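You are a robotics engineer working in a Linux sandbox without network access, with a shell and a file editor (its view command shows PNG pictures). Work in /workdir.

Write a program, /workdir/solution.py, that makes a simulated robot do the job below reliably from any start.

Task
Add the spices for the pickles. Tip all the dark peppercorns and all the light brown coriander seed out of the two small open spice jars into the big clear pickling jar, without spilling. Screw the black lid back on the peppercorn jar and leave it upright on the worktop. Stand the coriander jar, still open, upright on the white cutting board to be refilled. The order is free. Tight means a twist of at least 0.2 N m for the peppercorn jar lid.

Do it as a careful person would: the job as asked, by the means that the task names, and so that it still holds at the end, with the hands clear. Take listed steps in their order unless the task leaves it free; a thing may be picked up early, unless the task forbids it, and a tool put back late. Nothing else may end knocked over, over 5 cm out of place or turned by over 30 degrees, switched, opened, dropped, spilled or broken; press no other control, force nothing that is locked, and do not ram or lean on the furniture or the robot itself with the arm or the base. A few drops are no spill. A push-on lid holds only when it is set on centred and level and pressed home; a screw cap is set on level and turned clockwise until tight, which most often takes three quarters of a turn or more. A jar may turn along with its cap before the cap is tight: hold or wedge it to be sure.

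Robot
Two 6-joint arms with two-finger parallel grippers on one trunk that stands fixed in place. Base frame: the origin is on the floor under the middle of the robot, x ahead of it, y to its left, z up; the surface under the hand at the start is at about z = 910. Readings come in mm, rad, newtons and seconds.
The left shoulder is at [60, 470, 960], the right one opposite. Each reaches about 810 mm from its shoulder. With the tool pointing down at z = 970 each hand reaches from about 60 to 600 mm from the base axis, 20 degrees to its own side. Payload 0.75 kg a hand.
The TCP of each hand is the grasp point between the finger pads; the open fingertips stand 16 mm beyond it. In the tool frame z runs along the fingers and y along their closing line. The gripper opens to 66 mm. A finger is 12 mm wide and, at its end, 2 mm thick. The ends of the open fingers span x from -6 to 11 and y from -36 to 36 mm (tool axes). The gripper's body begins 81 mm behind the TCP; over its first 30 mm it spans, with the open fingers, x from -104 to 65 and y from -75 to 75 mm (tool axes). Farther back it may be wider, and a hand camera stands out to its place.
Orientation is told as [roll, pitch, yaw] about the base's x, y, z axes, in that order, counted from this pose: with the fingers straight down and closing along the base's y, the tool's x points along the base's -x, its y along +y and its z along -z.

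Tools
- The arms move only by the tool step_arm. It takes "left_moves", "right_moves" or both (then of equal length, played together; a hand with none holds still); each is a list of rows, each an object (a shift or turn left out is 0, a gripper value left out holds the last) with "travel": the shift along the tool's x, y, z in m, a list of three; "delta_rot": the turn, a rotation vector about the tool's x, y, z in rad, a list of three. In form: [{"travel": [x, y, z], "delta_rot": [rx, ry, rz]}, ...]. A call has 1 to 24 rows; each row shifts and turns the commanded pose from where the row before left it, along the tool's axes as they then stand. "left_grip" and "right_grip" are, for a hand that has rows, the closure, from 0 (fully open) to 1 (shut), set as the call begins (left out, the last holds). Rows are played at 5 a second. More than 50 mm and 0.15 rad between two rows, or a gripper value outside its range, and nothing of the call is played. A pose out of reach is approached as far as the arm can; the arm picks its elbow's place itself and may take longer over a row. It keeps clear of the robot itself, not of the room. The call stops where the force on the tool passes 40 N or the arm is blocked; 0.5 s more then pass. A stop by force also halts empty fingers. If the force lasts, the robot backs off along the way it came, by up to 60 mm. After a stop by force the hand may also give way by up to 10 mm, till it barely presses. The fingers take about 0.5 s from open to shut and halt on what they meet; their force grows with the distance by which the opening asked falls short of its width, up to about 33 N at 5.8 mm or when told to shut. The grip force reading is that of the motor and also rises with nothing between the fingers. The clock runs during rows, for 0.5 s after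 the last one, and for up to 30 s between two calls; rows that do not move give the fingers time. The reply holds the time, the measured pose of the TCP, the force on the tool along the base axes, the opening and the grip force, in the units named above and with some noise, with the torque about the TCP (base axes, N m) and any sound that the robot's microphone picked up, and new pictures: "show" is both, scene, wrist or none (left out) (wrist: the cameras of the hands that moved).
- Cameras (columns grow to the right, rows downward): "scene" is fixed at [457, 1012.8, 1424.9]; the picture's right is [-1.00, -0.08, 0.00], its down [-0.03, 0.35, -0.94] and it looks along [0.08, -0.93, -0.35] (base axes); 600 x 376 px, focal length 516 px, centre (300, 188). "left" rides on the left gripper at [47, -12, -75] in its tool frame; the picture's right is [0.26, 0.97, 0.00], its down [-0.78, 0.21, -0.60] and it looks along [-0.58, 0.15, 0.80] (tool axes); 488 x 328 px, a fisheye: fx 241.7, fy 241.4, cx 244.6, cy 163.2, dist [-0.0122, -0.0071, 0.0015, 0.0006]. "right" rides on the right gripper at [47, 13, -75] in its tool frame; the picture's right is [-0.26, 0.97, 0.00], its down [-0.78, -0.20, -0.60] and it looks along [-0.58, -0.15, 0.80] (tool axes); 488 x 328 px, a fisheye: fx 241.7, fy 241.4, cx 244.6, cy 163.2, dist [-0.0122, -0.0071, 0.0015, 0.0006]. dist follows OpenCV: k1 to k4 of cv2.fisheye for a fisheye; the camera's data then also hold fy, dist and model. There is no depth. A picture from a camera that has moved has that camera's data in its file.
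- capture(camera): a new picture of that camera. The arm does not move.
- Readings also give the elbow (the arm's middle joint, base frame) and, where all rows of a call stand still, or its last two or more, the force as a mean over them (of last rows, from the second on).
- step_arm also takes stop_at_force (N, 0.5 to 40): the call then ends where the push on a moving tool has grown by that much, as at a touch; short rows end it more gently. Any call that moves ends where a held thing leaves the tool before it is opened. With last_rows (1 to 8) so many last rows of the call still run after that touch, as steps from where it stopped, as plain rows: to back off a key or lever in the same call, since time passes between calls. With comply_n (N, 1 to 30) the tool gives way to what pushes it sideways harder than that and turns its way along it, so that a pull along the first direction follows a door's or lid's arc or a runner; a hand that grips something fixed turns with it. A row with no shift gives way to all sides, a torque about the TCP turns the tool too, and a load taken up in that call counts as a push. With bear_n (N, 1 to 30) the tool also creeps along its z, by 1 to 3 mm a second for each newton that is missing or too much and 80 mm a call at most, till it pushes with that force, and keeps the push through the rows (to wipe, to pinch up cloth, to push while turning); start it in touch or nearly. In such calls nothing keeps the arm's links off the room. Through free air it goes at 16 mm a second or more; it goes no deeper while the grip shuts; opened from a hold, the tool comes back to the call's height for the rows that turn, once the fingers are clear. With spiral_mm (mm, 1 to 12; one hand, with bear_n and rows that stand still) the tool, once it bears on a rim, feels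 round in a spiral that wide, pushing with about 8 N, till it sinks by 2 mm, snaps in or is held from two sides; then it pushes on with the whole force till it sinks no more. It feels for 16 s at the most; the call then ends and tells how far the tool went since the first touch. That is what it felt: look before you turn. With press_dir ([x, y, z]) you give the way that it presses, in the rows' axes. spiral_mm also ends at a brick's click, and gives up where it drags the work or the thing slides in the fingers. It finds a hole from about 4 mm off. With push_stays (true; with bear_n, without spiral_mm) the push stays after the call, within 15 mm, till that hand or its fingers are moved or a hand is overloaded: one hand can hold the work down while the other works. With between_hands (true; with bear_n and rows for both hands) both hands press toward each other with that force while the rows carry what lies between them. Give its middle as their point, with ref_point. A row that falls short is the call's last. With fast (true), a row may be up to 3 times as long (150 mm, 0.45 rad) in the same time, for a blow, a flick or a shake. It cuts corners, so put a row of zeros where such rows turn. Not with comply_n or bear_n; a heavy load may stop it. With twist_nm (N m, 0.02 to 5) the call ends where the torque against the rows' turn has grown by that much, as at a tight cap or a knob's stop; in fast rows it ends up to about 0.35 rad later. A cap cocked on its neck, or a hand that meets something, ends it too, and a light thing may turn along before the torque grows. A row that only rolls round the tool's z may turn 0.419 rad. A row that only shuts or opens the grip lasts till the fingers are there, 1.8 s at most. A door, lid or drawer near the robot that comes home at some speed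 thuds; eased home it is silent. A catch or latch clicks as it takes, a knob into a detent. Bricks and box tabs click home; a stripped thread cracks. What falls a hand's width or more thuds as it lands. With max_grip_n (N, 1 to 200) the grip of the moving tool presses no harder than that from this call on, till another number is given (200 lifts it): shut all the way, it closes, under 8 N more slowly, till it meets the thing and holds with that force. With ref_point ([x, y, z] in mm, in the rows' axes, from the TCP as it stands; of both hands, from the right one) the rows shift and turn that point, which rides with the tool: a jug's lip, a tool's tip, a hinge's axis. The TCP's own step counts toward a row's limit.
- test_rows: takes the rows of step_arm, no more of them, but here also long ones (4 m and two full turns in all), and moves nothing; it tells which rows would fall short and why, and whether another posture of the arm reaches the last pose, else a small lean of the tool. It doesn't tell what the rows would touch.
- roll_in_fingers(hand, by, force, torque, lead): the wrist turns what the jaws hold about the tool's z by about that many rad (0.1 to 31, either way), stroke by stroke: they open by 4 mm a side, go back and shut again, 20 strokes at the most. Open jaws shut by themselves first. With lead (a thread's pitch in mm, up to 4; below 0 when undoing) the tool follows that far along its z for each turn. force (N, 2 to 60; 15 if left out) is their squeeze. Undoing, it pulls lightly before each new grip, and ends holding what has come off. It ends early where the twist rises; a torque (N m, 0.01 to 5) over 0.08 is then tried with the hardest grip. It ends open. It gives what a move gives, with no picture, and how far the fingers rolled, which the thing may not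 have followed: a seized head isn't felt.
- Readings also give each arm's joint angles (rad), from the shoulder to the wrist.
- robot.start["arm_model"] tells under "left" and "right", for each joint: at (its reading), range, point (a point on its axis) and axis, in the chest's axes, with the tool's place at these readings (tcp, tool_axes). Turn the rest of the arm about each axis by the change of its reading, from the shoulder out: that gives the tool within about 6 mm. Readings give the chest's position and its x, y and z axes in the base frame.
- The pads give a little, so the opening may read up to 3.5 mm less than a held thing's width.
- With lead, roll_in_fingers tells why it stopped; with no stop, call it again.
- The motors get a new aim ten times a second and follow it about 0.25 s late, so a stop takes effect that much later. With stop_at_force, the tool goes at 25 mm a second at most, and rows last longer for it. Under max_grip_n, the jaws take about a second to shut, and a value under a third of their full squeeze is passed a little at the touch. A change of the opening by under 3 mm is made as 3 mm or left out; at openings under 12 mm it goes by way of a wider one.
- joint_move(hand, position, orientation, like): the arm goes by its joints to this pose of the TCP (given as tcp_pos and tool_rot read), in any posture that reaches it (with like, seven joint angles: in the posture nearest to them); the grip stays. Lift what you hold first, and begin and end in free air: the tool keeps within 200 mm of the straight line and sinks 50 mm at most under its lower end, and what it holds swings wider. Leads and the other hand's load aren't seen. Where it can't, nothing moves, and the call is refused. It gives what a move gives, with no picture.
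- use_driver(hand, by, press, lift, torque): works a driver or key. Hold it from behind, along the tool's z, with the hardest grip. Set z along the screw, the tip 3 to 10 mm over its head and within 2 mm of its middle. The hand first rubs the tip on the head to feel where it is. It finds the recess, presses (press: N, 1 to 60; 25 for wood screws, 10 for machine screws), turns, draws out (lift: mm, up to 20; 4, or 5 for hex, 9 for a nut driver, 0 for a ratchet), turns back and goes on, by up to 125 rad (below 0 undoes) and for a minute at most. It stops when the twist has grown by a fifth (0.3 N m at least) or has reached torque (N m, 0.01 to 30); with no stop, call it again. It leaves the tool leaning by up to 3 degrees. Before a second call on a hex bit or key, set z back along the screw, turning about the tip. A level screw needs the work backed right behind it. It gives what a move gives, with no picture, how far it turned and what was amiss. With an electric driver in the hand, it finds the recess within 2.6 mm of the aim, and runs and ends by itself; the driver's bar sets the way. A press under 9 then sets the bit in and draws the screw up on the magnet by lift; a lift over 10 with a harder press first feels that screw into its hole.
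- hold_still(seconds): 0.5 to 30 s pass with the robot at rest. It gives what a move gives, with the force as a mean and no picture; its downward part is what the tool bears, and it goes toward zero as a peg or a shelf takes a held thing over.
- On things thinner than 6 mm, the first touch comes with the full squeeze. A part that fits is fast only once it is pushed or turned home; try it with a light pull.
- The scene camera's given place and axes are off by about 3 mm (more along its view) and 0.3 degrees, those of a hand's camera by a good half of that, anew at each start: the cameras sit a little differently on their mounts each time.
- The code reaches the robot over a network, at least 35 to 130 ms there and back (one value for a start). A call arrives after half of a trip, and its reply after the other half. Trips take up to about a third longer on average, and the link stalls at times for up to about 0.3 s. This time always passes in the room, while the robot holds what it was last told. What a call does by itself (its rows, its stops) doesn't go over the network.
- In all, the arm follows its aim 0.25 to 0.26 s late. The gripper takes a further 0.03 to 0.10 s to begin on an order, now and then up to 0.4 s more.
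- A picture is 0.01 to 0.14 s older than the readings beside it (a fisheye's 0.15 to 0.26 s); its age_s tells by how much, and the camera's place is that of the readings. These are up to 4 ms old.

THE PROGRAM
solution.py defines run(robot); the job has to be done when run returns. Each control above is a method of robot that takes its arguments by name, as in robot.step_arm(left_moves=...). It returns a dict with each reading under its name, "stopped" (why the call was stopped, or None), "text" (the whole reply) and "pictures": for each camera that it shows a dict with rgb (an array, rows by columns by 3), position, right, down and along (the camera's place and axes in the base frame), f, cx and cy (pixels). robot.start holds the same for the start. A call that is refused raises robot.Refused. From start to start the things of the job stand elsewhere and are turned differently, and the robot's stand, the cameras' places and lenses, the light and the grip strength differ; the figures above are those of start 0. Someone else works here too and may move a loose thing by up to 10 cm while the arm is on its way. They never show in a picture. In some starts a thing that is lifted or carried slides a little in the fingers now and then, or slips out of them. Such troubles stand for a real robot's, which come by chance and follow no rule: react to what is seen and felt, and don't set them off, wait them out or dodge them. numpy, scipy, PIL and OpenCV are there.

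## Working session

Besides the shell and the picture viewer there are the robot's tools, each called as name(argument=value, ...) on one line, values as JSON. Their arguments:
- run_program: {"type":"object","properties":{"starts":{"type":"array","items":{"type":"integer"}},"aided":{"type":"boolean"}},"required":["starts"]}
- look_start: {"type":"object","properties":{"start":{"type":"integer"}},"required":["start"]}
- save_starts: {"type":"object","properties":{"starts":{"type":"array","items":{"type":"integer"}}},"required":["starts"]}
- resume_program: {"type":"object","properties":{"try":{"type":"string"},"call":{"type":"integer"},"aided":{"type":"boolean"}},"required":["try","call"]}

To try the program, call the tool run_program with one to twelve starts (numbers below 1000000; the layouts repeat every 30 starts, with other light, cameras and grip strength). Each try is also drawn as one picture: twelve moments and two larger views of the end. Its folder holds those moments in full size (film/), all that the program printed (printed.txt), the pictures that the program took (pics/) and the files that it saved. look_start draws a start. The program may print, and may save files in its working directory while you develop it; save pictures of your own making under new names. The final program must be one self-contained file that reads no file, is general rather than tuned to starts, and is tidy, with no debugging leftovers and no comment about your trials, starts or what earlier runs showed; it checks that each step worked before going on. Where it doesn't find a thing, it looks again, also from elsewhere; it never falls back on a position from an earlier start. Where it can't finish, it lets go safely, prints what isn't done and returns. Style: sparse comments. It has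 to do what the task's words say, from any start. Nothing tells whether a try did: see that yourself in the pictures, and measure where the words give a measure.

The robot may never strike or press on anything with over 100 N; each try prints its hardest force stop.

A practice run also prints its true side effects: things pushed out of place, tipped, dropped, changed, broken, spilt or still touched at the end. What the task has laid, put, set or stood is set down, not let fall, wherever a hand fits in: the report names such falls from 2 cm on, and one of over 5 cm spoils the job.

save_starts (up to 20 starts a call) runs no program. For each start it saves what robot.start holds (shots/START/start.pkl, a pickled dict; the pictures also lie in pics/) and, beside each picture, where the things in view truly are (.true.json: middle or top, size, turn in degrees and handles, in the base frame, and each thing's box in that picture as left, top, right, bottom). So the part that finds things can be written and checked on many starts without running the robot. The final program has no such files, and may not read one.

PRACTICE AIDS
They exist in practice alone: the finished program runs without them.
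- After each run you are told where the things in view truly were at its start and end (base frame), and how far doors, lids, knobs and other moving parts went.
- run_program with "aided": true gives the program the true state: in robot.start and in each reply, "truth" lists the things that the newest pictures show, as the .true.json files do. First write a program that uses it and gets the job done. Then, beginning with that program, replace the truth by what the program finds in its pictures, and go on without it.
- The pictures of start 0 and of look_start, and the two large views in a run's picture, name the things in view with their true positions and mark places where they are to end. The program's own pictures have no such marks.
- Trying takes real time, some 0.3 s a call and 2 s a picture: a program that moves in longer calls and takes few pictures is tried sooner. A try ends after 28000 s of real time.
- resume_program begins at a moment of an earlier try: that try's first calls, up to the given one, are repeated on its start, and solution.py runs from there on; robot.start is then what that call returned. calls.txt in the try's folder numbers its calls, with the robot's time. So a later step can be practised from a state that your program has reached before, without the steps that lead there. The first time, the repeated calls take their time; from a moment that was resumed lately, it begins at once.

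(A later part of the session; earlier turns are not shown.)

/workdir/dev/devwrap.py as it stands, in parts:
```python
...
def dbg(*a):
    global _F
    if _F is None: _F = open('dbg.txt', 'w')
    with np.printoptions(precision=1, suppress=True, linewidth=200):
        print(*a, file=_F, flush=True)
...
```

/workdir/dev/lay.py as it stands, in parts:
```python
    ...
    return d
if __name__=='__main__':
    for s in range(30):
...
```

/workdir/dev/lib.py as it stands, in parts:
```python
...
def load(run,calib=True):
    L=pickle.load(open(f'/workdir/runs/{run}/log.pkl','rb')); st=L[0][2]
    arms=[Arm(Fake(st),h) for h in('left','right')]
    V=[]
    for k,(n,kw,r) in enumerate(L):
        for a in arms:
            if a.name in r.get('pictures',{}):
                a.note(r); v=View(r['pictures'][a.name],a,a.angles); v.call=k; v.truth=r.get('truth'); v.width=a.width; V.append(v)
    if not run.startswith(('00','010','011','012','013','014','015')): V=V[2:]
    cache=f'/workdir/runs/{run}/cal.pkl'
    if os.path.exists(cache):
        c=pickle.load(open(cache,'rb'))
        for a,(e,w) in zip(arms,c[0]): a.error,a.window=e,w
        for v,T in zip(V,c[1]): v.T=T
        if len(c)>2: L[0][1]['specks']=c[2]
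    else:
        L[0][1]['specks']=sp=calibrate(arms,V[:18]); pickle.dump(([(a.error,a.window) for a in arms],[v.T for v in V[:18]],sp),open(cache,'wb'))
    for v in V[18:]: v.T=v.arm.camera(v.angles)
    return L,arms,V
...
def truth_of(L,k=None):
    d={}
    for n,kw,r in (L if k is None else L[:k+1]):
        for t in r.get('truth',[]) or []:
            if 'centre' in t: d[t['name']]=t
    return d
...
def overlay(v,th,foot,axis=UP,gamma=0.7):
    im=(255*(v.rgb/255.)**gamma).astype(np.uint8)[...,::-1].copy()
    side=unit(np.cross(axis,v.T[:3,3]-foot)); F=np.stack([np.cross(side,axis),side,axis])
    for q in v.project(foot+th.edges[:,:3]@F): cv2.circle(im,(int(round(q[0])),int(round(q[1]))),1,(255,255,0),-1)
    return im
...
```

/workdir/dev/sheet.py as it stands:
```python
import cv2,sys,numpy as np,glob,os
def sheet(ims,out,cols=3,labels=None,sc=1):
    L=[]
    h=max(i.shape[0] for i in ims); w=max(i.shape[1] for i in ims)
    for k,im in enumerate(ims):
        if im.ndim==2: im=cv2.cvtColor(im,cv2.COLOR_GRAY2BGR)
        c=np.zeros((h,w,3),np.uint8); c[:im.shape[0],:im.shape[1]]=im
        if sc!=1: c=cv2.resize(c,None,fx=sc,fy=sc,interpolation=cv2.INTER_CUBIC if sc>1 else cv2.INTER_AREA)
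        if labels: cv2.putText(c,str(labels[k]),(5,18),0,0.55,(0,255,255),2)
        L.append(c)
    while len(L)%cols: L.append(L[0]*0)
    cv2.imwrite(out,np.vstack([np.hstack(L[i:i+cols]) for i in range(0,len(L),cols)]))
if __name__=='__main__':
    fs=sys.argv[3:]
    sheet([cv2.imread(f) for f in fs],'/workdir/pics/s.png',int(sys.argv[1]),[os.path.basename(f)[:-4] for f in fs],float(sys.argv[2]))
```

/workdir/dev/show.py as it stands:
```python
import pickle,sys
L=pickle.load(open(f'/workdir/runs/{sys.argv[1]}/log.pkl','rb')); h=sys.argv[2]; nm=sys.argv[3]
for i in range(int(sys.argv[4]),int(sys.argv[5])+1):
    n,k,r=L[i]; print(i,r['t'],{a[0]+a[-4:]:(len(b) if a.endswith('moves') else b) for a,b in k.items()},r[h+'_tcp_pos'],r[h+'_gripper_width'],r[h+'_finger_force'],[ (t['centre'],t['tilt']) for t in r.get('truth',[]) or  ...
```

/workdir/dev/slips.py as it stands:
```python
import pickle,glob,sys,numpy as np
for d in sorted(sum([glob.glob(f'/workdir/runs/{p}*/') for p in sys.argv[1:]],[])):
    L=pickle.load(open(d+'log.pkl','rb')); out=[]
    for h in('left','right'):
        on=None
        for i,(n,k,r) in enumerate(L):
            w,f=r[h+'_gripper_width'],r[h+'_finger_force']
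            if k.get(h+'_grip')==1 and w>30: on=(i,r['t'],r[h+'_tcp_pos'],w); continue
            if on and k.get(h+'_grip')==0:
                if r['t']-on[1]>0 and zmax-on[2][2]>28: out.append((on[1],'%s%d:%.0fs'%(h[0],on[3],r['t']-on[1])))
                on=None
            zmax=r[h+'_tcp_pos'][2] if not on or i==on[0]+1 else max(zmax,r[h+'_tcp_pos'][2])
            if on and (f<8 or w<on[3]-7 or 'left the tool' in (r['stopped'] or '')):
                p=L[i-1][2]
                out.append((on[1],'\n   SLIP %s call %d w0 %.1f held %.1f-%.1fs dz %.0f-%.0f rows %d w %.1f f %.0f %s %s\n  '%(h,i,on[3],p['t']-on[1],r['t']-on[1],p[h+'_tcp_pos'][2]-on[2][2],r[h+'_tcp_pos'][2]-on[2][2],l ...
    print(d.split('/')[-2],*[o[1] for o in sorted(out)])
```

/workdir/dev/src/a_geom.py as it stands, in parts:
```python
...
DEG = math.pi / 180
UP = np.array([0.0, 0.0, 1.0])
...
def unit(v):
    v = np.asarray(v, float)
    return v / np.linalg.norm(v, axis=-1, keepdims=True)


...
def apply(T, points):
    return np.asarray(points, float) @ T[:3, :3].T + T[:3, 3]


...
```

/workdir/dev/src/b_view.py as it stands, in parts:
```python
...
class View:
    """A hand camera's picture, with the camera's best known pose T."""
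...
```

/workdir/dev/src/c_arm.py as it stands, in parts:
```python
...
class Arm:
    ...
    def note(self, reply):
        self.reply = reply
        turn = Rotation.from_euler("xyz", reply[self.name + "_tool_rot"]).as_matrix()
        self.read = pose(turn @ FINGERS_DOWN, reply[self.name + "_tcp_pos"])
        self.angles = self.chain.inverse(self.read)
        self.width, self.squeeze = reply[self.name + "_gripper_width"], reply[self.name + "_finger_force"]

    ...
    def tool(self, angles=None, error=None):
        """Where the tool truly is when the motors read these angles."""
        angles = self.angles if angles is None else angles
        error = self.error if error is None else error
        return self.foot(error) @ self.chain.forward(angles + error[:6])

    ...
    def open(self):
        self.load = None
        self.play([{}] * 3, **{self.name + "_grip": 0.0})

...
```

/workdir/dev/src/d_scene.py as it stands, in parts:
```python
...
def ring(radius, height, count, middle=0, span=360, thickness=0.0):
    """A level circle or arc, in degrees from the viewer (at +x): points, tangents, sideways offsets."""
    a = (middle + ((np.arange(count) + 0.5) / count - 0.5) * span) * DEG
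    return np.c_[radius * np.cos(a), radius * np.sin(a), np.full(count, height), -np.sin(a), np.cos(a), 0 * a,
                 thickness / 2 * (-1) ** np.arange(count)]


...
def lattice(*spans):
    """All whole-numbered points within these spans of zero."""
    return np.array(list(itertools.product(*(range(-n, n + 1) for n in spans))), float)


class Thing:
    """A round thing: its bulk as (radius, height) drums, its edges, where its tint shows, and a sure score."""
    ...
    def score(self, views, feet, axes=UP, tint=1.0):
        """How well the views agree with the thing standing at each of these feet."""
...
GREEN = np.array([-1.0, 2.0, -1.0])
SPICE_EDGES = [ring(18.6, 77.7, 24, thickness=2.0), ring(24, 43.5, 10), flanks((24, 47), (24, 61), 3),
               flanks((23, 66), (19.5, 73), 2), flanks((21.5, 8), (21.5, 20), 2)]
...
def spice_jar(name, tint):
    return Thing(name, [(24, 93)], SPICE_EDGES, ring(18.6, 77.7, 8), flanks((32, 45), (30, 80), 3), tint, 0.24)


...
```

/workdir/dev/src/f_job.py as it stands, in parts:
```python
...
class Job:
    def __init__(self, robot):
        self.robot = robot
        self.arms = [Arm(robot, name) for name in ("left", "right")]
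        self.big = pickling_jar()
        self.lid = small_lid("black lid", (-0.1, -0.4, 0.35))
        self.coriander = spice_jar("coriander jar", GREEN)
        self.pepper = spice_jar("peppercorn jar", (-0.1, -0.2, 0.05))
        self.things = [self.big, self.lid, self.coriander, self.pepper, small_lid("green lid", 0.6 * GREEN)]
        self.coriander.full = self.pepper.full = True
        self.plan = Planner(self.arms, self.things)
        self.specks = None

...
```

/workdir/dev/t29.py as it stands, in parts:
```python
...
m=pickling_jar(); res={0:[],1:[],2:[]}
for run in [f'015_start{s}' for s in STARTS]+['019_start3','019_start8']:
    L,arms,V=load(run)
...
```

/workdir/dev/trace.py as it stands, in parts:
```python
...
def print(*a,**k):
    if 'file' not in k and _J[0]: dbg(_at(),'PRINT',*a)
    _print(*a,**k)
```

```bash
cd /workdir/runs; for s in 5 0; do echo == $s; sed -n '/> cap/,$p' 020_start$s/dbg.txt | grep -v -E "> (inspect|park)" | sed -e 's/peppercorn jar/PJ/g; s/black lid/BL/g; s/  */ /g; s/ 910\. *\]/]/' | cut -c1-170 | head -48; done
```

```text
== 5
133 271s > cap
133 271s > put left [360. 136.]
135 276s refit PJ 0.29 foot [ 1. 0. -0.5] -4.0 err [-0.6 7.7 -2.9] tilt 5/4 w 45.5
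141 283s glance PJ 0.28 [ 1.8 -3.6 -0.8] err [1.8 5.4] 
141 283s > take right PJ 
145 295s search PJ 1 12 0.29 [357.6 126.1] err [-2.4 -0.9] 
150 304s glance PJ 0.36 [-2.5 1.3 -0.8] err [-4.9 0.4] 
153 308s glance PJ 0.17 [-2.2 0.5 -2.4] err [-4.6 -0.4] 
156 311s > take left BL 
158 314s search BL 1 12 0.59 [432.5 221.7] err [2.5 1.7] 
161 320s glance BL 0.54 [-2.1 1.8 -0.8] err [0.4 3.5] 
168 327s glance BL 0.49 [-3. 2.1 0. ] err [-0.5 3.8] 
172 331s > seat left right 
178 345s refit BL 0.23 foot [ 1.9 0. -3. ] 4.0 err [1.4 1.5 1.4] tilt 4/1 w 38.5
178 345s search PJ 3 8 0.08 [360.8 116.9] err [ -0.2 -10.1] 
186 352s unsettled [-0.6 -0.1 1.1]
191 374s FEEL left 5 [] F [-6.2, 6.2, 17.0] Mz -0.04 0.18 tcp [ 366.7 115.2 1018.7] roll -163
201 393s refit BL 0.26 foot [ 0.8 0. -3.4] -4.0 err [ 1.3 -0.2 3.9] tilt 6/13 w 38.5
201 393s search PJ 3 8 0.09 [363.8 107.] err [ 2.8 -20. ] tilt 1
209 400s unsettled [ 0.3 0.8 -1.7]
214 421s FEEL left 5 [] F [-11.1, 12.0, 4.0] Mz 0.04 0.24 tcp [ 370.3 104.8 1017.9] roll -163
224 440s refit BL 0.31 foot [-1.3 0. -3.7] -12.0 err [ 1.4 -0.8 7.8] tilt 14/12 w 38.5
224 440s search PJ 3 8 0.10 [368.9 103.] err [ 7.9 -24. ] tilt 1
232 464s FEEL left 5 [] F [-3.8, 2.2, 6.2] Mz -0.04 0.1 tcp [ 362.1 104. 1007.6] roll -161
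234 466s > screw left right 
235 468s FEEL left [] F [-3.1, 3.7, 4.6] Mz 0.25 -0.46 tcp [ 367.2 100.4 1006.5] roll -140
236 469s FEEL left [] F [-4.4, 2.5, 1.8] Mz 0.23 -0.52 tcp [ 366.8 99.5 1004.9] roll -109
237 471s FEEL left [] F [-4.9, -3.6, 2.4] Mz 0.27 -0.47 tcp [ 361.9 93.8 1005.3] roll -78
238 473s FEEL left [] F [-1.8, -4.6, 7.1] Mz 0.59 0.08 tcp [ 364.3 97.1 1003.9] roll -54
250 495s search PJ 1 12 0.12 [354.9 86.9] err [ -4.1 -39.1] 
250 495s search PJ 1 130 0.31 [331.2 16.6] err [ -27.8 -109.4] 
== 0
125 266s > cap
125 266s > put left [312. 88.]
127 271s refit PJ 0.27 foot [ 0.9 0. -1.9] 1.5 err [ 0.5 7.1 -2.8] tilt 1/3 w 45.6
134 279s glance PJ 0.30 [ 3.8 -5. 1.6] err [ 4.8 -0. ] 
134 279s > take left BL 
136 285s search BL 1 12 0.61 [383.1 169.4] err [ 3.1 -0.6] 
139 291s glance BL 0.57 [-2.3 1.7 2.4] err [0.8 1.1] 
143 295s glance BL 0.56 [-1.4 1.4 2.4] err [1.7 0.8] 
147 300s > put left [360. 200.]
149 304s refit BL 0.45 foot [ 0.7 0. -2.3] -4.0 err [1.1 0.3 1.9] tilt 4/0 w 38.8
157 313s glance BL 0.58 [0. 0. 2.4] err [1. 2.] 
157 313s > take right PJ 
160 322s search PJ 1 12 0.33 [313.6 84.8] err [2.6 1.8] 
165 332s glance PJ 0.36 [-2.4 -3.4 0. ] err [ 0.2 -1.6] 
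172 338s glance PJ 0.25 [-4.8 -3.6 -2.4] err [-2.2 -1.8] 
175 341s > take left BL 
177 345s search BL 1 12 0.58 [361.3 197.6] err [ 2.3 -0.4] 
180 351s glance BL 0.58 [-0.2 1. 2.4] err [2.1 0.6] 
183 354s glance BL 0.49 [-0.2 1. 1.6] err [2.1 0.6] 
187 359s > seat left right 
193 373s refit BL 0.24 foot [-0.6 0. -2. ] 4.0 err [ 2.2 0.3 -0.1] tilt 3/1 w 38.8
193 373s search PJ 3 8 0.05 [305.2 82.] err [-4.8 -4. ] tilt 1
203 399s FEEL left 5 [] F [3.1, -9.3, 10.9] Mz -0.06 -0.09 tcp [ 303.7 84.2 1020.3] roll -163
213 418s refit BL 0.32 foot [-1.3 0. -0.4] -16.0 err [ 2.5 -0.9 0.3] tilt 18/8 w 38.8
213 418s search PJ 3 8 0.10 [300.3 84.7] err [-6.7 -3.3] tilt 1
224 445s FEEL left 5 [] F [4.1, -1.3, 19.7] Mz -0.07 0.19 tcp [ 305.1 80.9 1019.2] roll -159
234 464s refit BL 0.29 foot [-9. 0. 4.7] -12.0 err [ 0.4 5.6 -7.1] tilt 15/8 w 38.8
234 464s search PJ 3 8 0.06 [288.9 88.8] err [-20.1 1.8] 
242 471s unsettled [-1.1 1. 0.4]
247 476s > screw left right 
248 479s FEEL left [] F [-2.9, 6.0, 7.8] Mz 0.04 0.15 tcp [ 287.4 90.3 1022.6] roll -139
249 481s FEEL left [] F [1.5, 4.4, 6.7] Mz 0.1 0.08 tcp [ 289.1 90.7 1021.1] roll -108
250 482s FEEL left [] F [-1.9, 6.1, 2.5] Mz 0.05 -0.05 tcp [ 287.3 90.4 1017.5] roll -76
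251 484s FEEL left [] F [2.8, -4.4, 9.2] Mz 0.11 -0.11 tcp [ 286.5 89.8 1016.1] roll -51
252 485s FEEL left [] F [-1.6, 4.1, 10.2] Mz 0.19 0.09 tcp [ 287. 92.9 1016.5] roll -26
253 487s FEEL left [] F [-4.6, 15.4, 6.0] Mz 0.31 0.29 tcp [ 288.9 96.4 1017.7] roll -2
266 505s unsettled [1.7 0.6 4.3]
267 506s FEEL left stopped in row 1 (left hand): the force on the tool passed its limit at 44 N (the readings [] F [-1.1, 0.0, 0.1] Mz -0.02 0.07 tcp [ 290.5 86.4 1018.9]
267 506s PRINT Trouble: stopped in row 1 (left hand): the force on the tool passed its limit at 44 N (the readings are from after the stop); the commanded pose is now the
267 506s > release left
271 517s > release right
275 529s > cap
275 529s > take right PJ 
277 536s search PJ 1 12 0.16 [299.6 80.] err [-10.4 -3. ] 
277 536s search PJ 1 130 0.29 [310.9 82.3] err [ 0.9 -0.7] 
282 546s glance PJ 0.34 [0. 0. 0.8] err [ 0.9 -0.7] 
288 552s glance PJ 0.23 [-3.8 -1.5 -2.4] err [-2.9 -2.2] 
291 555s > take left BL 
```

```bash
cd /workdir/dev; cat > t27.py <<'E'
exec(open('lib.py').read())
ims=[]; lab=[]; th=spice_jar('p',GREEN)
for run,ks,f in (('020_start5',(174,176,178,187,188,190,192,193),[359,127,910.]),('020_start0',(189,191,193,199),[312.5,86,910.])):
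  L,arms,V=load(run)
  for v in V:
    if ks[0]-1<=v.call<=ks[-1]+1 and len(ims)<12:
        t=truth_of(L,v.call); print(v.call,v.arm.name,t['peppercorn jar']['centre'],t['peppercorn jar']['tilt'],t['peppercorn jar lid']['centre'],t['peppercorn jar lid']['tilt'],v.arm.tool(v.angles)[:3,3])
        ims.append(overlay(v,th,np.array(f),gamma=.55)[::-1,::-1][:,64:424]); lab.append(f'{v.call} {v.arm.name}')
sheet(ims,'/workdir/pics/s.png',4,lab,1.25)
E
python3 t27.py
```

```text
174 left [360.0, 127.0, 958.0] 0 [338.0, 151.0, 1062.0] 1 [ 339.18  152.44 1072.07]
176 left [360.0, 127.0, 958.0] 0 [326.0, 115.0, 1060.0] 0 [ 328.18  117.1  1070.55]
178 left [361.0, 127.0, 958.0] 0 [363.0, 98.0, 1060.0] 1 [ 363.96  100.74 1070.35]
187 left [361.0, 127.0, 959.0] 0 [359.0, 115.0, 1017.0] 4 [ 359.92  117.58 1027.46]
188 right [361.0, 127.0, 959.0] 0 [359.0, 115.0, 1017.0] 4 [352.93 125.99 977.27]
190 right [360.0, 127.0, 957.0] 1 [360.0, 114.0, 1010.0] 3 [353.15 125.3  975.07]
192 right [362.0, 127.0, 957.0] 2 [366.0, 112.0, 1009.0] 8 [354.24 125.11 975.16]
193 left [362.0, 127.0, 957.0] 1 [366.0, 112.0, 1009.0] 8 [ 367.17  114.48 1018.76]
189 left [310.0, 86.0, 957.0] 1 [301.0, 109.0, 1058.0] 1 [ 302.58  109.17 1067.86]
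191 left [310.0, 86.0, 957.0] 1 [284.0, 77.0, 1057.0] 0 [ 285.6    76.31 1067.65]
193 left [310.0, 86.0, 957.0] 1 [317.0, 57.0, 1056.0] 1 [ 319.48   56.04 1065.86]
199 left [310.0, 86.0, 957.0] 1 [304.0, 82.0, 1016.0] 4 [ 305.93   80.23 1026.53]
```

View /workdir/pics/s.png

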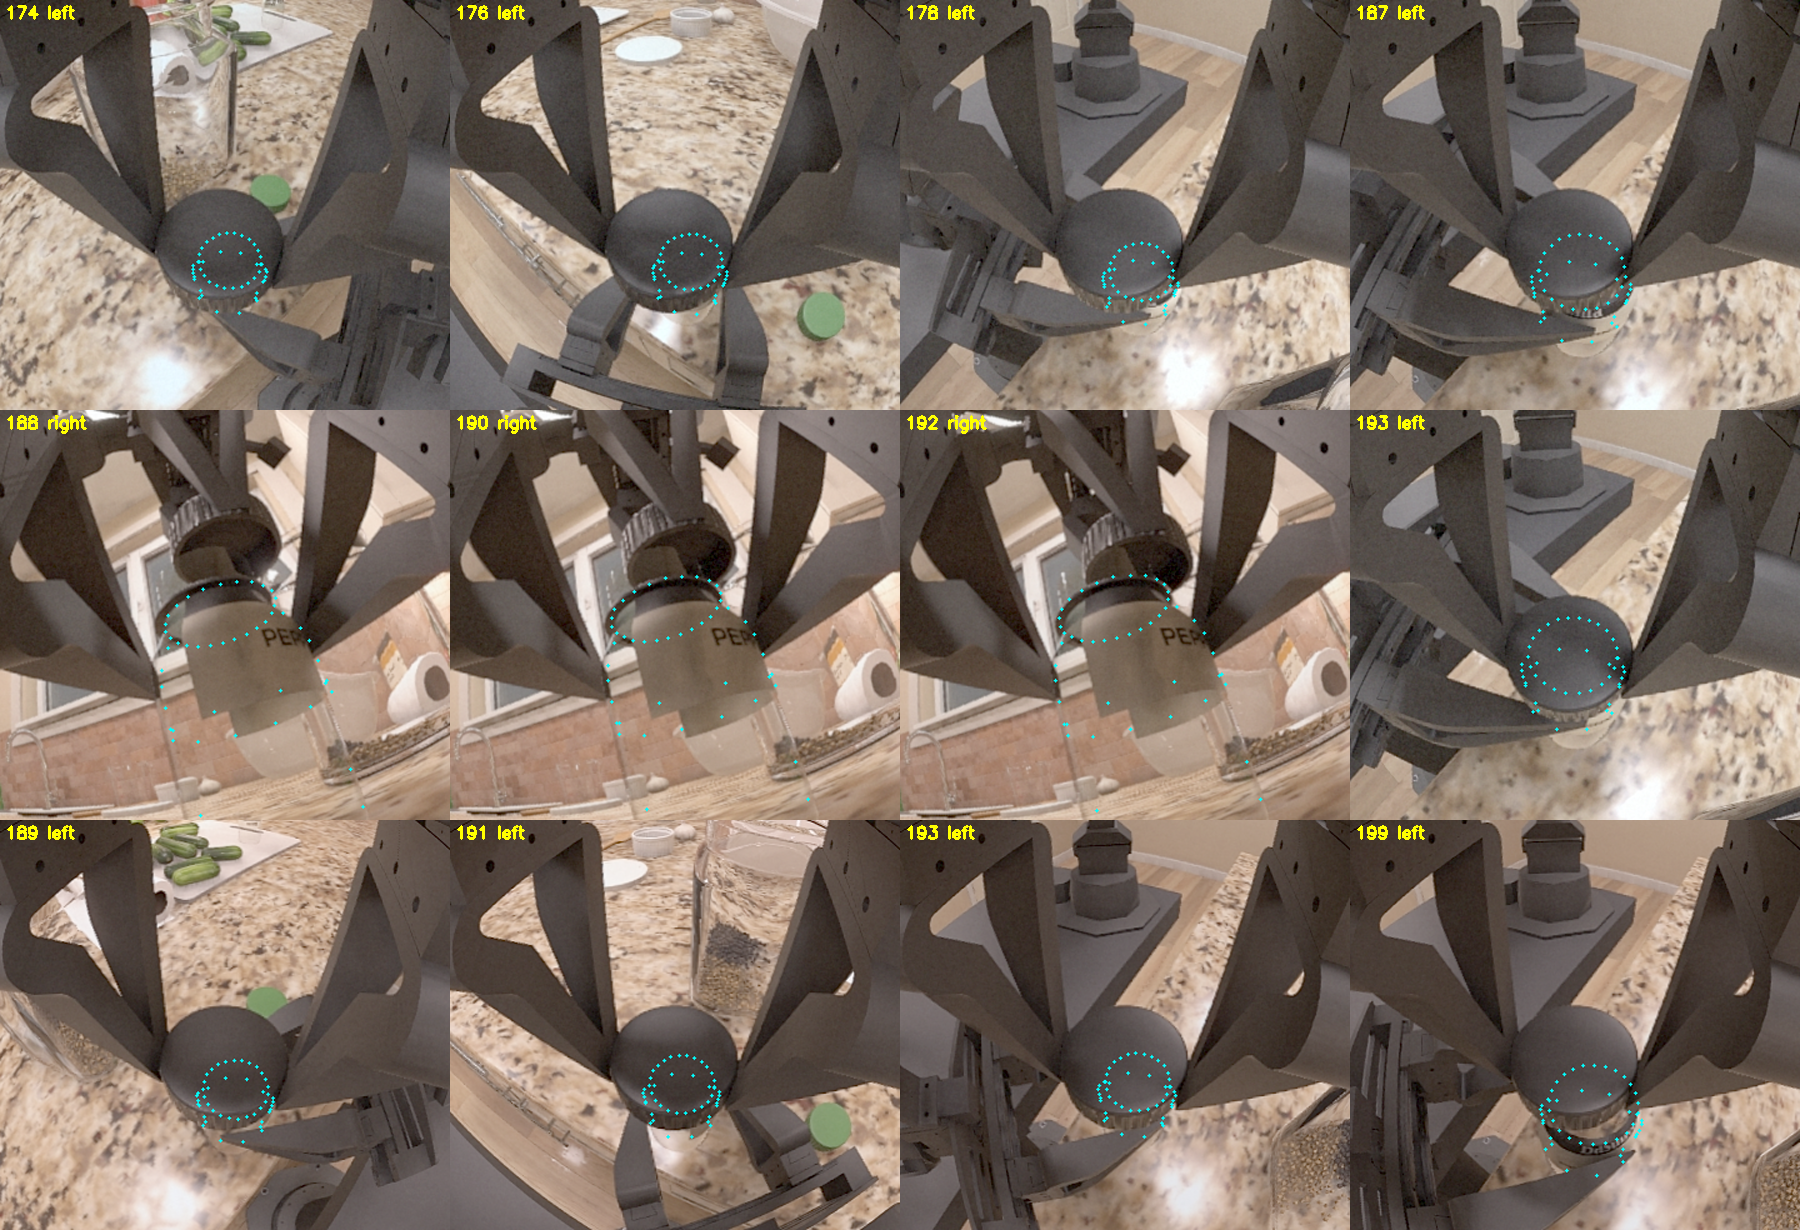

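```bash
cd /workdir/dev
cat > t30.py <<'E'
exec(open('lib.py').read())
D=[]
for run in ['019_start3']+[f'020_start{s}' for s in (0,1,2,5,7,10)]:
    L,arms,V=load(run)
    for v in V[18:]:
        t={x['name']:x for x in v.truth or []}
        if 'peppercorn jar lid' not in t or 'peppercorn jar' not in t: continue
        lid,jar=t['peppercorn jar lid'],t['peppercorn jar']; T=v.arm.tool(v.angles)
        if lid['centre'][2]>990 and T[2,2]>-0.3 and np.linalg.norm(T[:2,3]-jar['centre'][:2])<85 and np.linalg.norm(np.subtract(lid['centre'],jar['centre'])[:2])<15:
            o=[a for a in arms if a is not v.arm][0]; o.note(L[v.call][2])
            D.append(dict(run=run,call=v.call,pic=L[v.call][2]['pictures'][v.arm.name],T=v.T,tool=T,window=v.arm.window,lid=lid,jar=jar,other=o.tool(),ow=o.width,w=v.width))
pickle.dump(D,open('holderviews.pkl','wb')); print(len(D))
ims=[];lab=[]
for d in D[::max(1,len(D)//20)][:20]:
    im=(255*np.clip(d['pic']['rgb'][...,:3]/200.,0,1)**.5).astype(np.uint8)[::-1,::-1,::-1][10:190,150:330]
    ims.append(im); lab.append('%s/%d %s t%d'%(d['run'][9:],d['call'],np.subtract(d['lid']['centre'],d['jar']['centre']).astype(int)-[0,0,-39],d['lid']['tilt']))
sheet(ims,'/workdir/pics/s.png',5,lab,2)
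E
python3 t30.py
```

```text
52
```

View /workdir/pics/s.png

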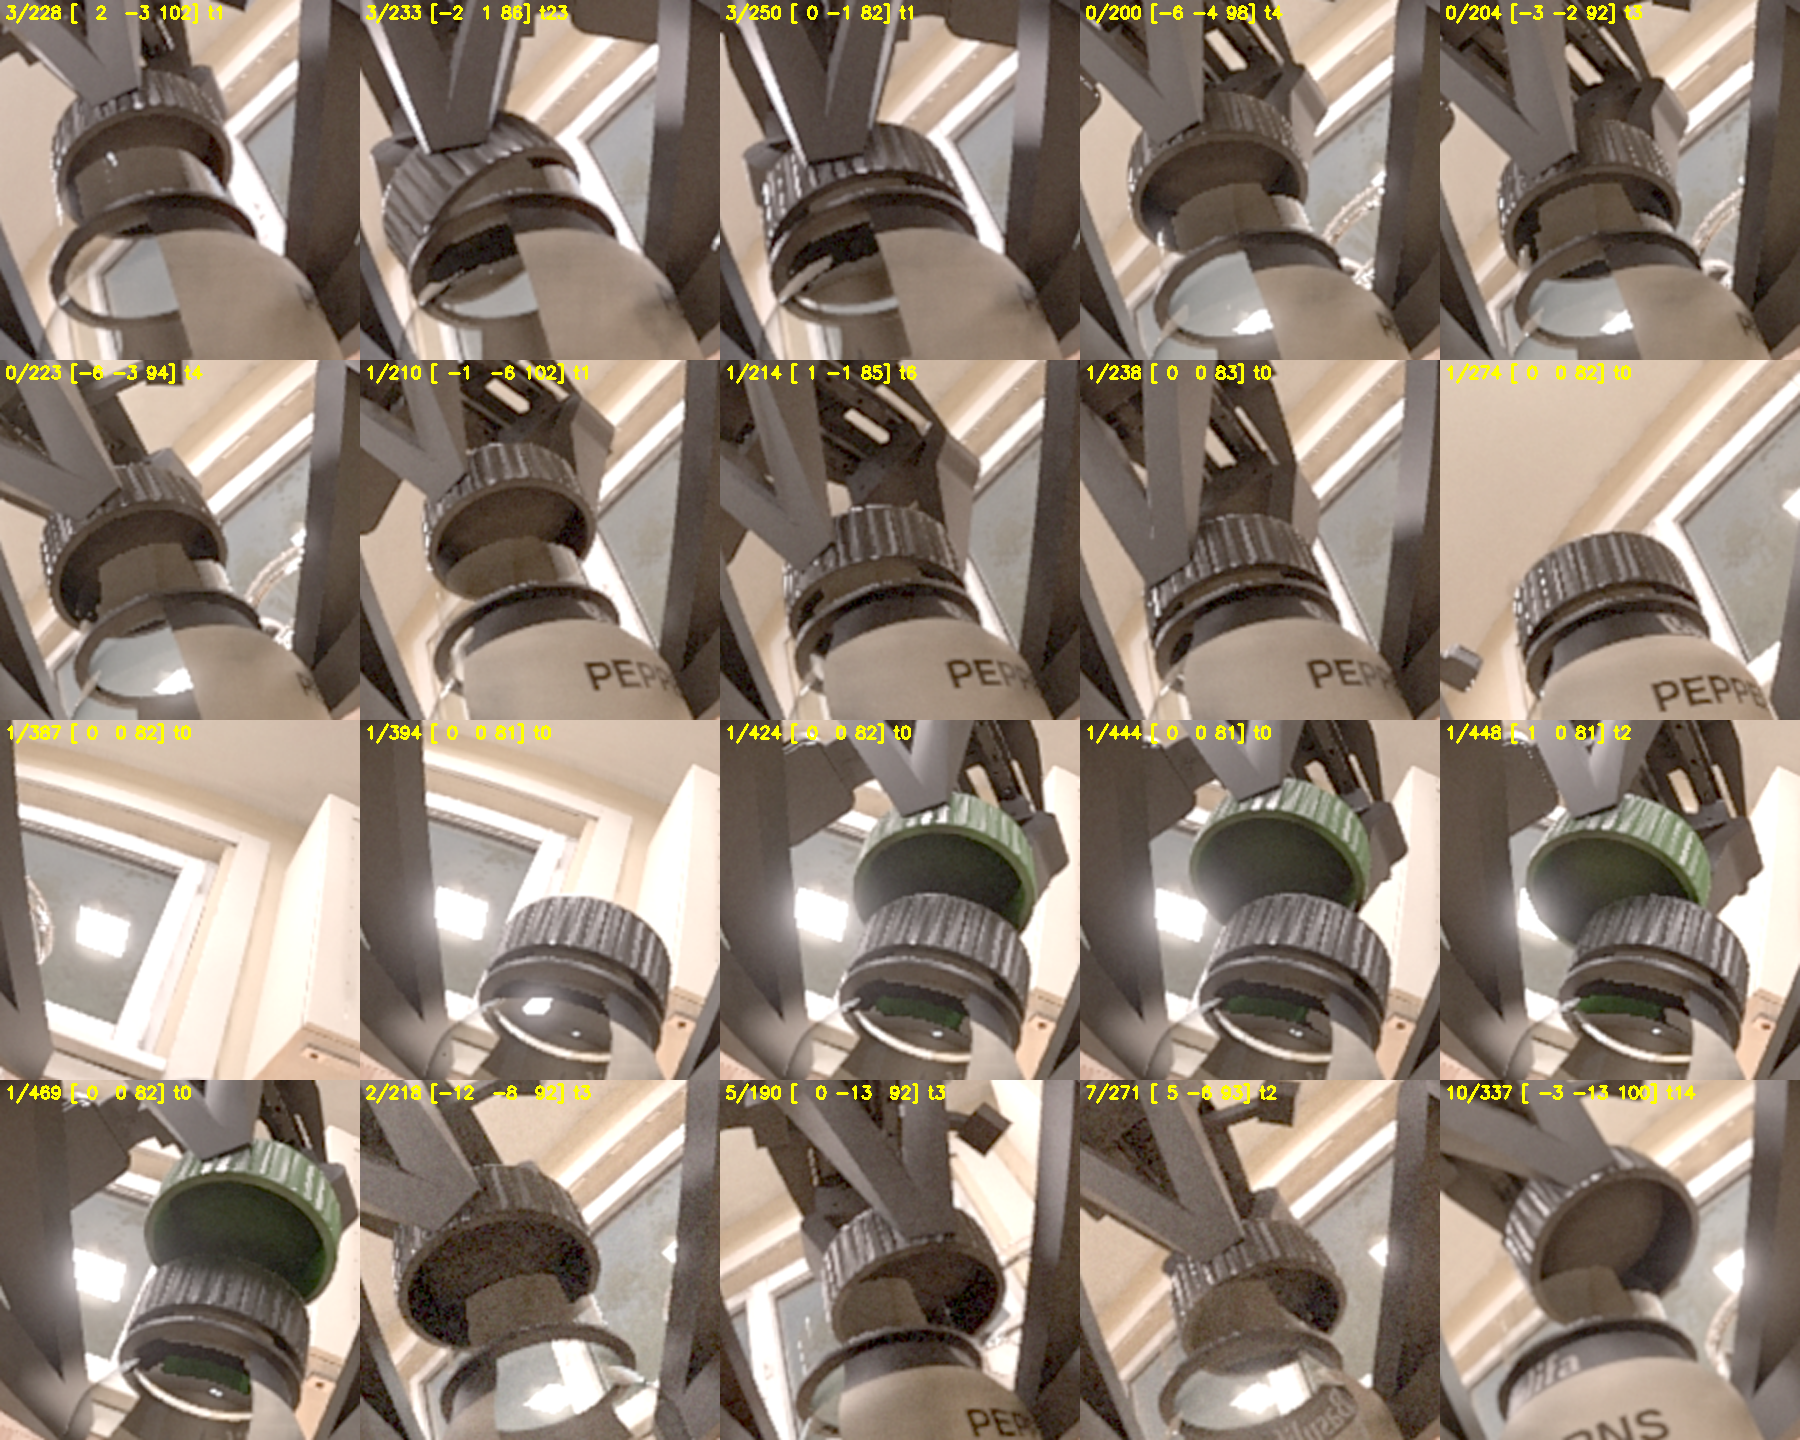

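```bash
cd /workdir/dev; cat > t31.py <<'E'
exec(open('lib.py').read())
D=pickle.load(open('holderviews.pkl','rb'))
class A: pass
def mkview(d):
    a=A(); a.window=d['window']; a.camera=lambda x:d['T']; return View(d['pic'],a,None)
def vert(r,h,n,span):
    e=ring(r,h,n,0,span); e[:,3:6]=UP; return e
def fit(th,v,foot,axis,moves,spans,pen=0.0):
    "moves: rows of (shift, turn)"
    best=np.zeros(len(moves))
    for k,sp in enumerate((spans,[2]*len(spans),[2]*len(spans),[2]*len(spans))):
        c=best+lattice(*sp)/2**k; d=c@moves
        ax=Rotation.from_rotvec(d[:,3:]).apply(axis)
        s=th.score([v],foot+d[:,:3],ax,tint=0); i=np.argmax(s-pen*np.linalg.norm(c,axis=1)); best=c[i]
    return foot+d[i,:3],ax[i],s[i]
def T(edges): return Thing('x',[(20,15)],edges,ring(1,1,1),ring(1,1,1),(0,0,0),0)
if __name__=='__main__':
  JAR={'a':T(SPICE_EDGES),'b':T([ring(18.6,77.7,24,0,220,2.2),ring(18.6,77.7,8,180,140,2.2)])}
  LID={'a':T([ring(19.1,0,32,thickness=1.8),vert(20,6,8,130)]),'b':T([ring(20,0,20),ring(18.2,0,20,0,240),vert(20,6,8,130)])}
  for d in D:
    rel=np.subtract(d['lid']['centre'],d['jar']['centre'])+[0,0,39]
    if d['run']=='020_start1' and d['call']>394: continue
    v=mkview(d); jf=np.r_[d['jar']['centre'][:2],910.]
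    if np.linalg.norm(d['tool'][:2,3]-jf[:2])>30: continue
    ray=unit(jf+80*UP-v.T[:3,3]); u=unit(np.cross(UP,ray)); w=np.cross(ray,u); ah=np.cross(u,UP)
    M=np.zeros((4,6)); M[0,:3]=u; M[1,:3]=w; M[2,:3]=3*ray; M[3,3:]=6*DEG*d['other'][:3,1]
    o=[]
    for k in 'ab':
        j,_,sj=fit(JAR[k],v,jf,UP,M[:3],(8,6,3),.001)
        l,ax,sl=fit(LID[k],v,j+rel*[0,0,1]+np.round(rel*[1,1,0]/6)*6,UP,M,(6,5,2,4),.001)
        e=l-j-rel; o.append('j %.2f z%+.1f l %.2f e %+.1f %+.1f %+.1f t%2.0f'%(sj,j[2]-910,sl,e@u,e@ah,e[2],np.degrees(np.arccos(ax[2]))))
    print(d['run'][9:],d['call'],'%.0f t%d'%(rel[2],d['lid']['tilt']),'|',' | '.join(o))
E
python3 t31.py
```

```text
3 228 102 t1 | j 0.19 z-0.2 l 0.32 e +2.3 +0.5 -0.6 t 5 | j 0.27 z+0.6 l 0.36 e +1.7 -0.1 -1.0 t 4
3 231 86 t22 | j 0.19 z-3.2 l 0.21 e +2.8 +1.1 -2.0 t31 | j 0.23 z-1.9 l 0.24 e +2.7 -2.1 -1.5 t29
3 233 86 t23 | j 0.16 z+4.6 l 0.21 e -0.7 -1.7 -4.0 t23 | j 0.23 z-3.8 l 0.24 e -3.1 +5.1 +5.6 t22
3 240 84 t2 | j 0.16 z+5.1 l 0.24 e +3.7 -5.8 -11.6 t 1 | j 0.23 z+1.9 l 0.24 e +2.4 -3.2 -9.9 t 1
3 250 82 t1 | j 0.18 z+4.1 l 0.26 e +2.4 -2.6 -6.8 t 1 | j 0.26 z-2.6 l 0.28 e +0.5 +1.0 -5.4 t 7
3 261 81 t1 | j 0.16 z+2.7 l 0.20 e +1.5 +1.2 -0.5 t 3 | j 0.17 z+3.4 l 0.19 e +1.8 +5.1 +2.5 t 6
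0 200 98 t4 | j 0.21 z-2.3 l 0.30 e +0.4 +2.3 +1.5 t10 | j 0.29 z+3.3 l 0.34 e +2.6 -5.5 -3.1 t 9
0 202 93 t3 | j 0.19 z-2.1 l 0.31 e -0.4 +3.3 +0.9 t 7 | j 0.25 z+2.6 l 0.33 e +1.7 -3.5 -2.5 t 8
0 204 92 t3 | j 0.17 z-1.7 l 0.32 e -0.1 +2.6 +2.1 t 8 | j 0.23 z+2.3 l 0.32 e +0.4 -1.1 -0.4 t 7
0 221 100 t10 | j 0.21 z-1.9 l 0.35 e +0.6 +0.6 +3.6 t 4 | j 0.30 z+3.2 l 0.39 e +1.8 -5.4 -2.2 t 4
0 223 94 t4 | j 0.19 z-1.9 l 0.31 e -0.1 +3.1 +0.7 t 1 | j 0.24 z+2.7 l 0.35 e +1.9 -3.8 -2.4 t 2
0 225 93 t1 | j 0.20 z-2.5 l 0.35 e +1.9 +1.1 +1.0 t 5 | j 0.26 z+2.4 l 0.40 e +3.1 -4.5 -3.5 t 4
1 210 102 t1 | j 0.19 z-4.6 l 0.37 e -0.2 +7.5 +4.7 t 0 | j 0.25 z-3.0 l 0.42 e +1.7 +2.9 +2.9 t 2
1 212 93 t1 | j 0.14 z-4.7 l 0.38 e +0.5 +4.7 +2.1 t 2 | j 0.25 z-2.5 l 0.43 e +0.5 +2.0 +0.1 t 6
1 214 85 t6 | j 0.14 z-4.7 l 0.16 e +1.4 +0.7 -3.7 t 9 | j 0.21 z-2.1 l 0.23 e +0.4 -2.0 -1.0 t 7
1 222 84 t0 | j 0.14 z-4.3 l 0.19 e +0.3 +0.1 -3.8 t 6 | j 0.20 z-4.6 l 0.24 e +0.7 -1.2 -4.6 t 6
1 238 83 t0 | j 0.14 z-0.7 l 0.17 e +2.3 -12.2 -1.9 t 0 | j 0.24 z-4.2 l 0.26 e -0.1 -0.8 -4.2 t 4
1 274 82 t0 | j 0.17 z-5.9 l 0.24 e +0.1 -0.8 -2.3 t 1 | j 0.23 z-5.3 l 0.29 e -1.5 -3.3 +1.7 t19
1 277 81 t1 | j 0.16 z+5.6 l 0.21 e +4.2 +2.0 +3.9 t24 | j 0.22 z-4.6 l 0.26 e -2.8 -1.6 +3.9 t27
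1 391 82 t0 | j 0.20 z-5.0 l 0.34 e +0.4 +3.2 -2.7 t 3 | j 0.36 z-4.2 l 0.37 e +0.9 -0.4 +2.7 t30
1 394 81 t0 | j 0.19 z-6.0 l 0.32 e -0.2 +6.3 +0.6 t 4 | j 0.34 z-3.3 l 0.34 e +0.7 -0.9 +3.3 t30
2 218 92 t3 | j 0.20 z-3.6 l 0.38 e +1.5 +7.0 +3.5 t 2 | j 0.29 z+6.5 l 0.40 e -2.2 -9.5 -4.1 t 0
5 188 97 t4 | j 0.17 z-1.8 l 0.33 e +0.2 +3.8 +3.5 t 1 | j 0.23 z-1.4 l 0.38 e -0.6 +4.8 +4.7 t 4
5 190 92 t3 | j 0.16 z-3.9 l 0.31 e +1.8 +2.9 +1.4 t 1 | j 0.23 z-3.6 l 0.34 e +0.8 +3.1 +3.2 t 7
7 269 102 t10 | j 0.25 z-1.5 l 0.36 e +1.9 +2.3 +1.8 t 9 | j 0.31 z+7.6 l 0.41 e -5.5 -12.3 -7.3 t 5
7 271 93 t2 | j 0.21 z-2.0 l 0.34 e +2.9 +5.3 +3.4 t 3 | j 0.27 z+1.9 l 0.39 e +1.9 -2.0 -1.2 t 1
7 273 93 t2 | j 0.21 z+3.6 l 0.32 e +2.7 -5.2 -3.1 t 0 | j 0.24 z+1.5 l 0.35 e +2.2 -1.6 -1.1 t 8
10 337 100 t14 | j 0.18 z+8.4 l 0.34 e +2.5 -8.4 -3.0 t14 | j 0.22 z-2.3 l 0.43 e -2.0 +1.1 +3.8 t15
10 339 97 t15 | j 0.17 z+6.4 l 0.34 e +0.9 -5.5 +0.1 t 7 | j 0.22 z-2.6 l 0.38 e -2.3 +2.1 +3.5 t 7
10 558 98 t8 | j 0.15 z-4.9 l 0.43 e -2.2 +8.5 +5.1 t 3 | j 0.24 z+7.1 l 0.46 e +1.9 -9.3 -5.3 t 2
10 560 94 t5 | j 0.15 z-4.6 l 0.40 e -0.3 +5.8 +6.2 t 1 | j 0.24 z-1.8 l 0.42 e -1.7 +1.7 +2.8 t 1
10 604 95 t7 | j 0.13 z-4.1 l 0.38 e +0.9 +8.1 +8.3 t 4 | j 0.24 z+7.5 l 0.43 e +3.7 -8.4 -4.3 t 3
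10 606 92 t5 | j 0.14 z-4.3 l 0.37 e +1.0 +7.4 +6.8 t 2 | j 0.24 z-0.5 l 0.42 e +2.5 +2.5 +2.6 t 2
10 669 102 t8 | j 0.15 z-5.7 l 0.38 e -2.0 +8.6 +6.9 t 7 | j 0.24 z+8.4 l 0.39 e +3.9 -9.7 -4.1 t 6
10 671 93 t9 | j 0.15 z-4.8 l 0.25 e +1.2 +3.1 +3.7 t 5 | j 0.24 z+8.0 l 0.28 e +1.7 +5.2 +11.5 t 4
10 673 86 t7 | j 0.13 z-4.7 l 0.21 e -3.8 +13.0 +1.9 t 1 | j 0.21 z+8.4 l 0.22 e -1.5 +4.5 -4.3 t10
10 681 82 t1 | j 0.13 z-4.9 l 0.19 e +1.6 -4.2 -3.8 t 5 | j 0.21 z+7.7 l 0.20 e +0.2 +3.6 -2.7 t 3
10 699 81 t0 | j 0.15 z+9.7 l 0.18 e +1.6 -6.0 -5.9 t 6 | j 0.19 z+3.7 l 0.19 e -0.2 +1.7 +0.2 t 9
10 710 82 t2 | j 0.15 z+8.3 l 0.17 e -4.5 +0.8 -4.3 t 1 | j 0.20 z-1.1 l 0.20 e -5.1 +1.8 +8.8 t28
10 716 82 t2 | j 0.14 z-4.4 l 0.20 e -1.5 -0.0 -2.6 t 5 | j 0.17 z-2.0 l 0.25 e -1.1 -9.0 +0.7 t33
```

```bash
cd /workdir/runs; cat > ../dev/d.sh <<'E'
#!/bin/bash
# d.sh RUN from to : compact dbg lines with call numbers in range
awk -v a=$2 -v b=$3 '($1+0>=a && $1+0<=b) || !($1 ~ /^[0-9]+$/)' /workdir/runs/$1/dbg.txt | grep -v -E "> (inspect|park)" | sed -e 's/peppercorn jar/PJ/g; s/coriander jar/CJ/g; s/pickling jar/BIG/g; s/black lid/BL/g; s/  */ /g; s/ 910\. *\]/]/; s/\[ /[/g; s/ \]/]/g' | cut -c1-${4:-150}
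E
chmod +x ../dev/d.sh; ../dev/d.sh 020_start6 40 215 | head -60; cd ../dev; python3 - <<'E'
import pickle,glob,numpy as np
for s in (0,1,2,4,5,6,7,10):
    L=pickle.load(open(f'/workdir/runs/020_start{s}/log.pkl','rb')); last={}
    for i,(n,k,r) in enumerate(L):
        for t in r.get('truth',[]) or []:
            if t['name'] in('pickling jar',):
                if t['name'] in last and np.linalg.norm(np.subtract(t['centre'],last[t['name']]))>1.5: print(s,i,t['name'],last[t['name']],t['centre'],t['tilt'],{a:len(b) for a,b in k.items() if 'moves' in a},r['left_tcp_pos'],r['right_tcp_pos'])
                last[t['name']]=t['centre']
E
```

```text
40 90s search BIG 18 140 0.19 [546.5 -65.9] err [-3.5 -1.9] 
40 90s search BL 18 140 0.45 [425.9 18.9] err [-4.1 -1.1] 
40 90s search CJ 18 140 0.20 [534.5 -269.5] err [-5.5 -1.5] 
40 90s search PJ 18 140 0.21 [440. 137.1] err [-5. -2.9] 
40 90s search green lid 18 140 0.34 [400.7 -181.9] err [-4.3 -1.9] 
40 90s > empty CJ
40 90s > take right CJ 
42 118s search CJ 1 12 0.32 [537.1 -268.4] err [-2.9 -0.4] 
47 128s glance CJ 0.26 [1.9 -2.1 -0.8] err [-1. -2.5] 
51 132s glance CJ 0.19 [-4.1 -0.7 0.] err [-7. -1.1] 
55 137s > pour right left
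57 143s search BIG 1 12 0.20 [548.7 -68.1] err [-1.3 -4.1] 
61 151s refit CJ 0.17 foot [0.5 0. 0.1] -8.0 err [-3.8 -1.4 -0.6] tilt 61/61 w 43.6
62 152s search BIG 1 12 0.21 [547.8 -70.7] err [-2.2 -6.7] 
75 174s refit CJ 0.19 foot [0. 0. 0.] 0.0 err [-4.7 -1.9 0.2] tilt 148/155 w 43.6
78 185s > stand_on_board
78 185s > put right [712. -568. 920.]
81 195s refit CJ 0.17 foot [2.6 0. -1.1] -4.0 err [-3.4 -1.5 -1.3] tilt 4/11 w 42.2
90 206s glance CJ 0.32 [-4.1 -7.9 0.] err [0.9 -1.9] 
90 206s > empty PJ
90 206s > take right PJ 
93 215s search PJ 1 12 0.39 [438.5 138.] err [-6.5 -2.] 
97 222s glance PJ 0.34 [3.3 2.2 1.6] err [-3.2 0.2] 
106 231s glance PJ 0.18 [0. 0. 0.8] err [-6.5 -2.] 
110 236s > pour right left
112 241s search BIG 1 12 0.16 [544.8 -64.8] err [-5.2 -0.8] 
112 241s search BIG 1 130 0.16 [544.8 -64.8] err [-5.2 -0.8] 
112 241s PRINT Trouble: the BIG is not seen standing where it was
112 241s > release left
113 246s > release right
113 246s > put right [440. 136.]
115 247s refit PJ 0.25 foot [3.6 0. 3.4] -4.0 err [-6.6 -2.8 -1.5] tilt 5/1 w 45.8
121 256s glance PJ 0.34 [1.7 1.1 0.8] err [-4.3 -0.9] 
123 264s > survey
161 352s search BIG 18 140 0.18 [568.7 -88.] err [-4.3 -2.] 
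161 352s search BL 18 140 0.44 [425.5 18.9] err [-4.5 -1.1] 
161 352s search CJ 18 140 0.15 [441.5 135.6] err [-265.5 709.6] 
161 352s search PJ 18 140 0.08 [702.7 -573.8 920.] err [256.7 -711.8] 
161 352s search green lid 18 140 0.35 [400. -181.5] err [-5. -1.5] 
161 352s PRINT Trouble: the PJ is not found
161 352s > release left
161 352s > release right
162 365s > survey
200 453s search BIG 18 140 0.18 [568.8 -88.] err [-4.2 -2.] 
200 453s search BL 18 140 0.44 [425.5 18.9] err [-4.5 -1.1] 
200 453s search CJ 18 140 0.16 [441.5 134.9] err [-265.5 708.9] 
200 453s search PJ 18 140 0.08 [701.4 -574.5 920.] err [255.4 -712.5] 
200 453s search green lid 18 140 0.35 [400.4 -182.3] err [-4.6 -2.3] 
200 453s PRINT Trouble: the PJ is not found
200 453s > release left
200 453s > release right
200 453s > survey
1 461 pickling jar [409.0, 14.0, 1005.0] [408.0, 17.0, 1005.0] 0 {'right_moves': 1} [311.8, -165.4, 990.4] [333.5, -144.6, 1029.0]
1 462 pickling jar [408.0, 17.0, 1005.0] [403.0, 27.0, 1005.0] 0 {'right_moves': 1} [311.3, -165.5, 990.4] [324.0, -134.8, 1028.4]
5 238 pickling jar [519.0, 62.0, 1005.0] [520.0, 59.0, 1005.0] 0 {'left_moves': 4} [361.8, 94.4, 1004.0] [340.8, 129.5, 972.6]
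6 122 pickling jar [550.0, -64.0, 1005.0] [573.0, -86.0, 1005.0] 0 {'right_moves': 24} [300.2, 467.1, 1154.9] [425.3, -415.2, 1124.8]
```

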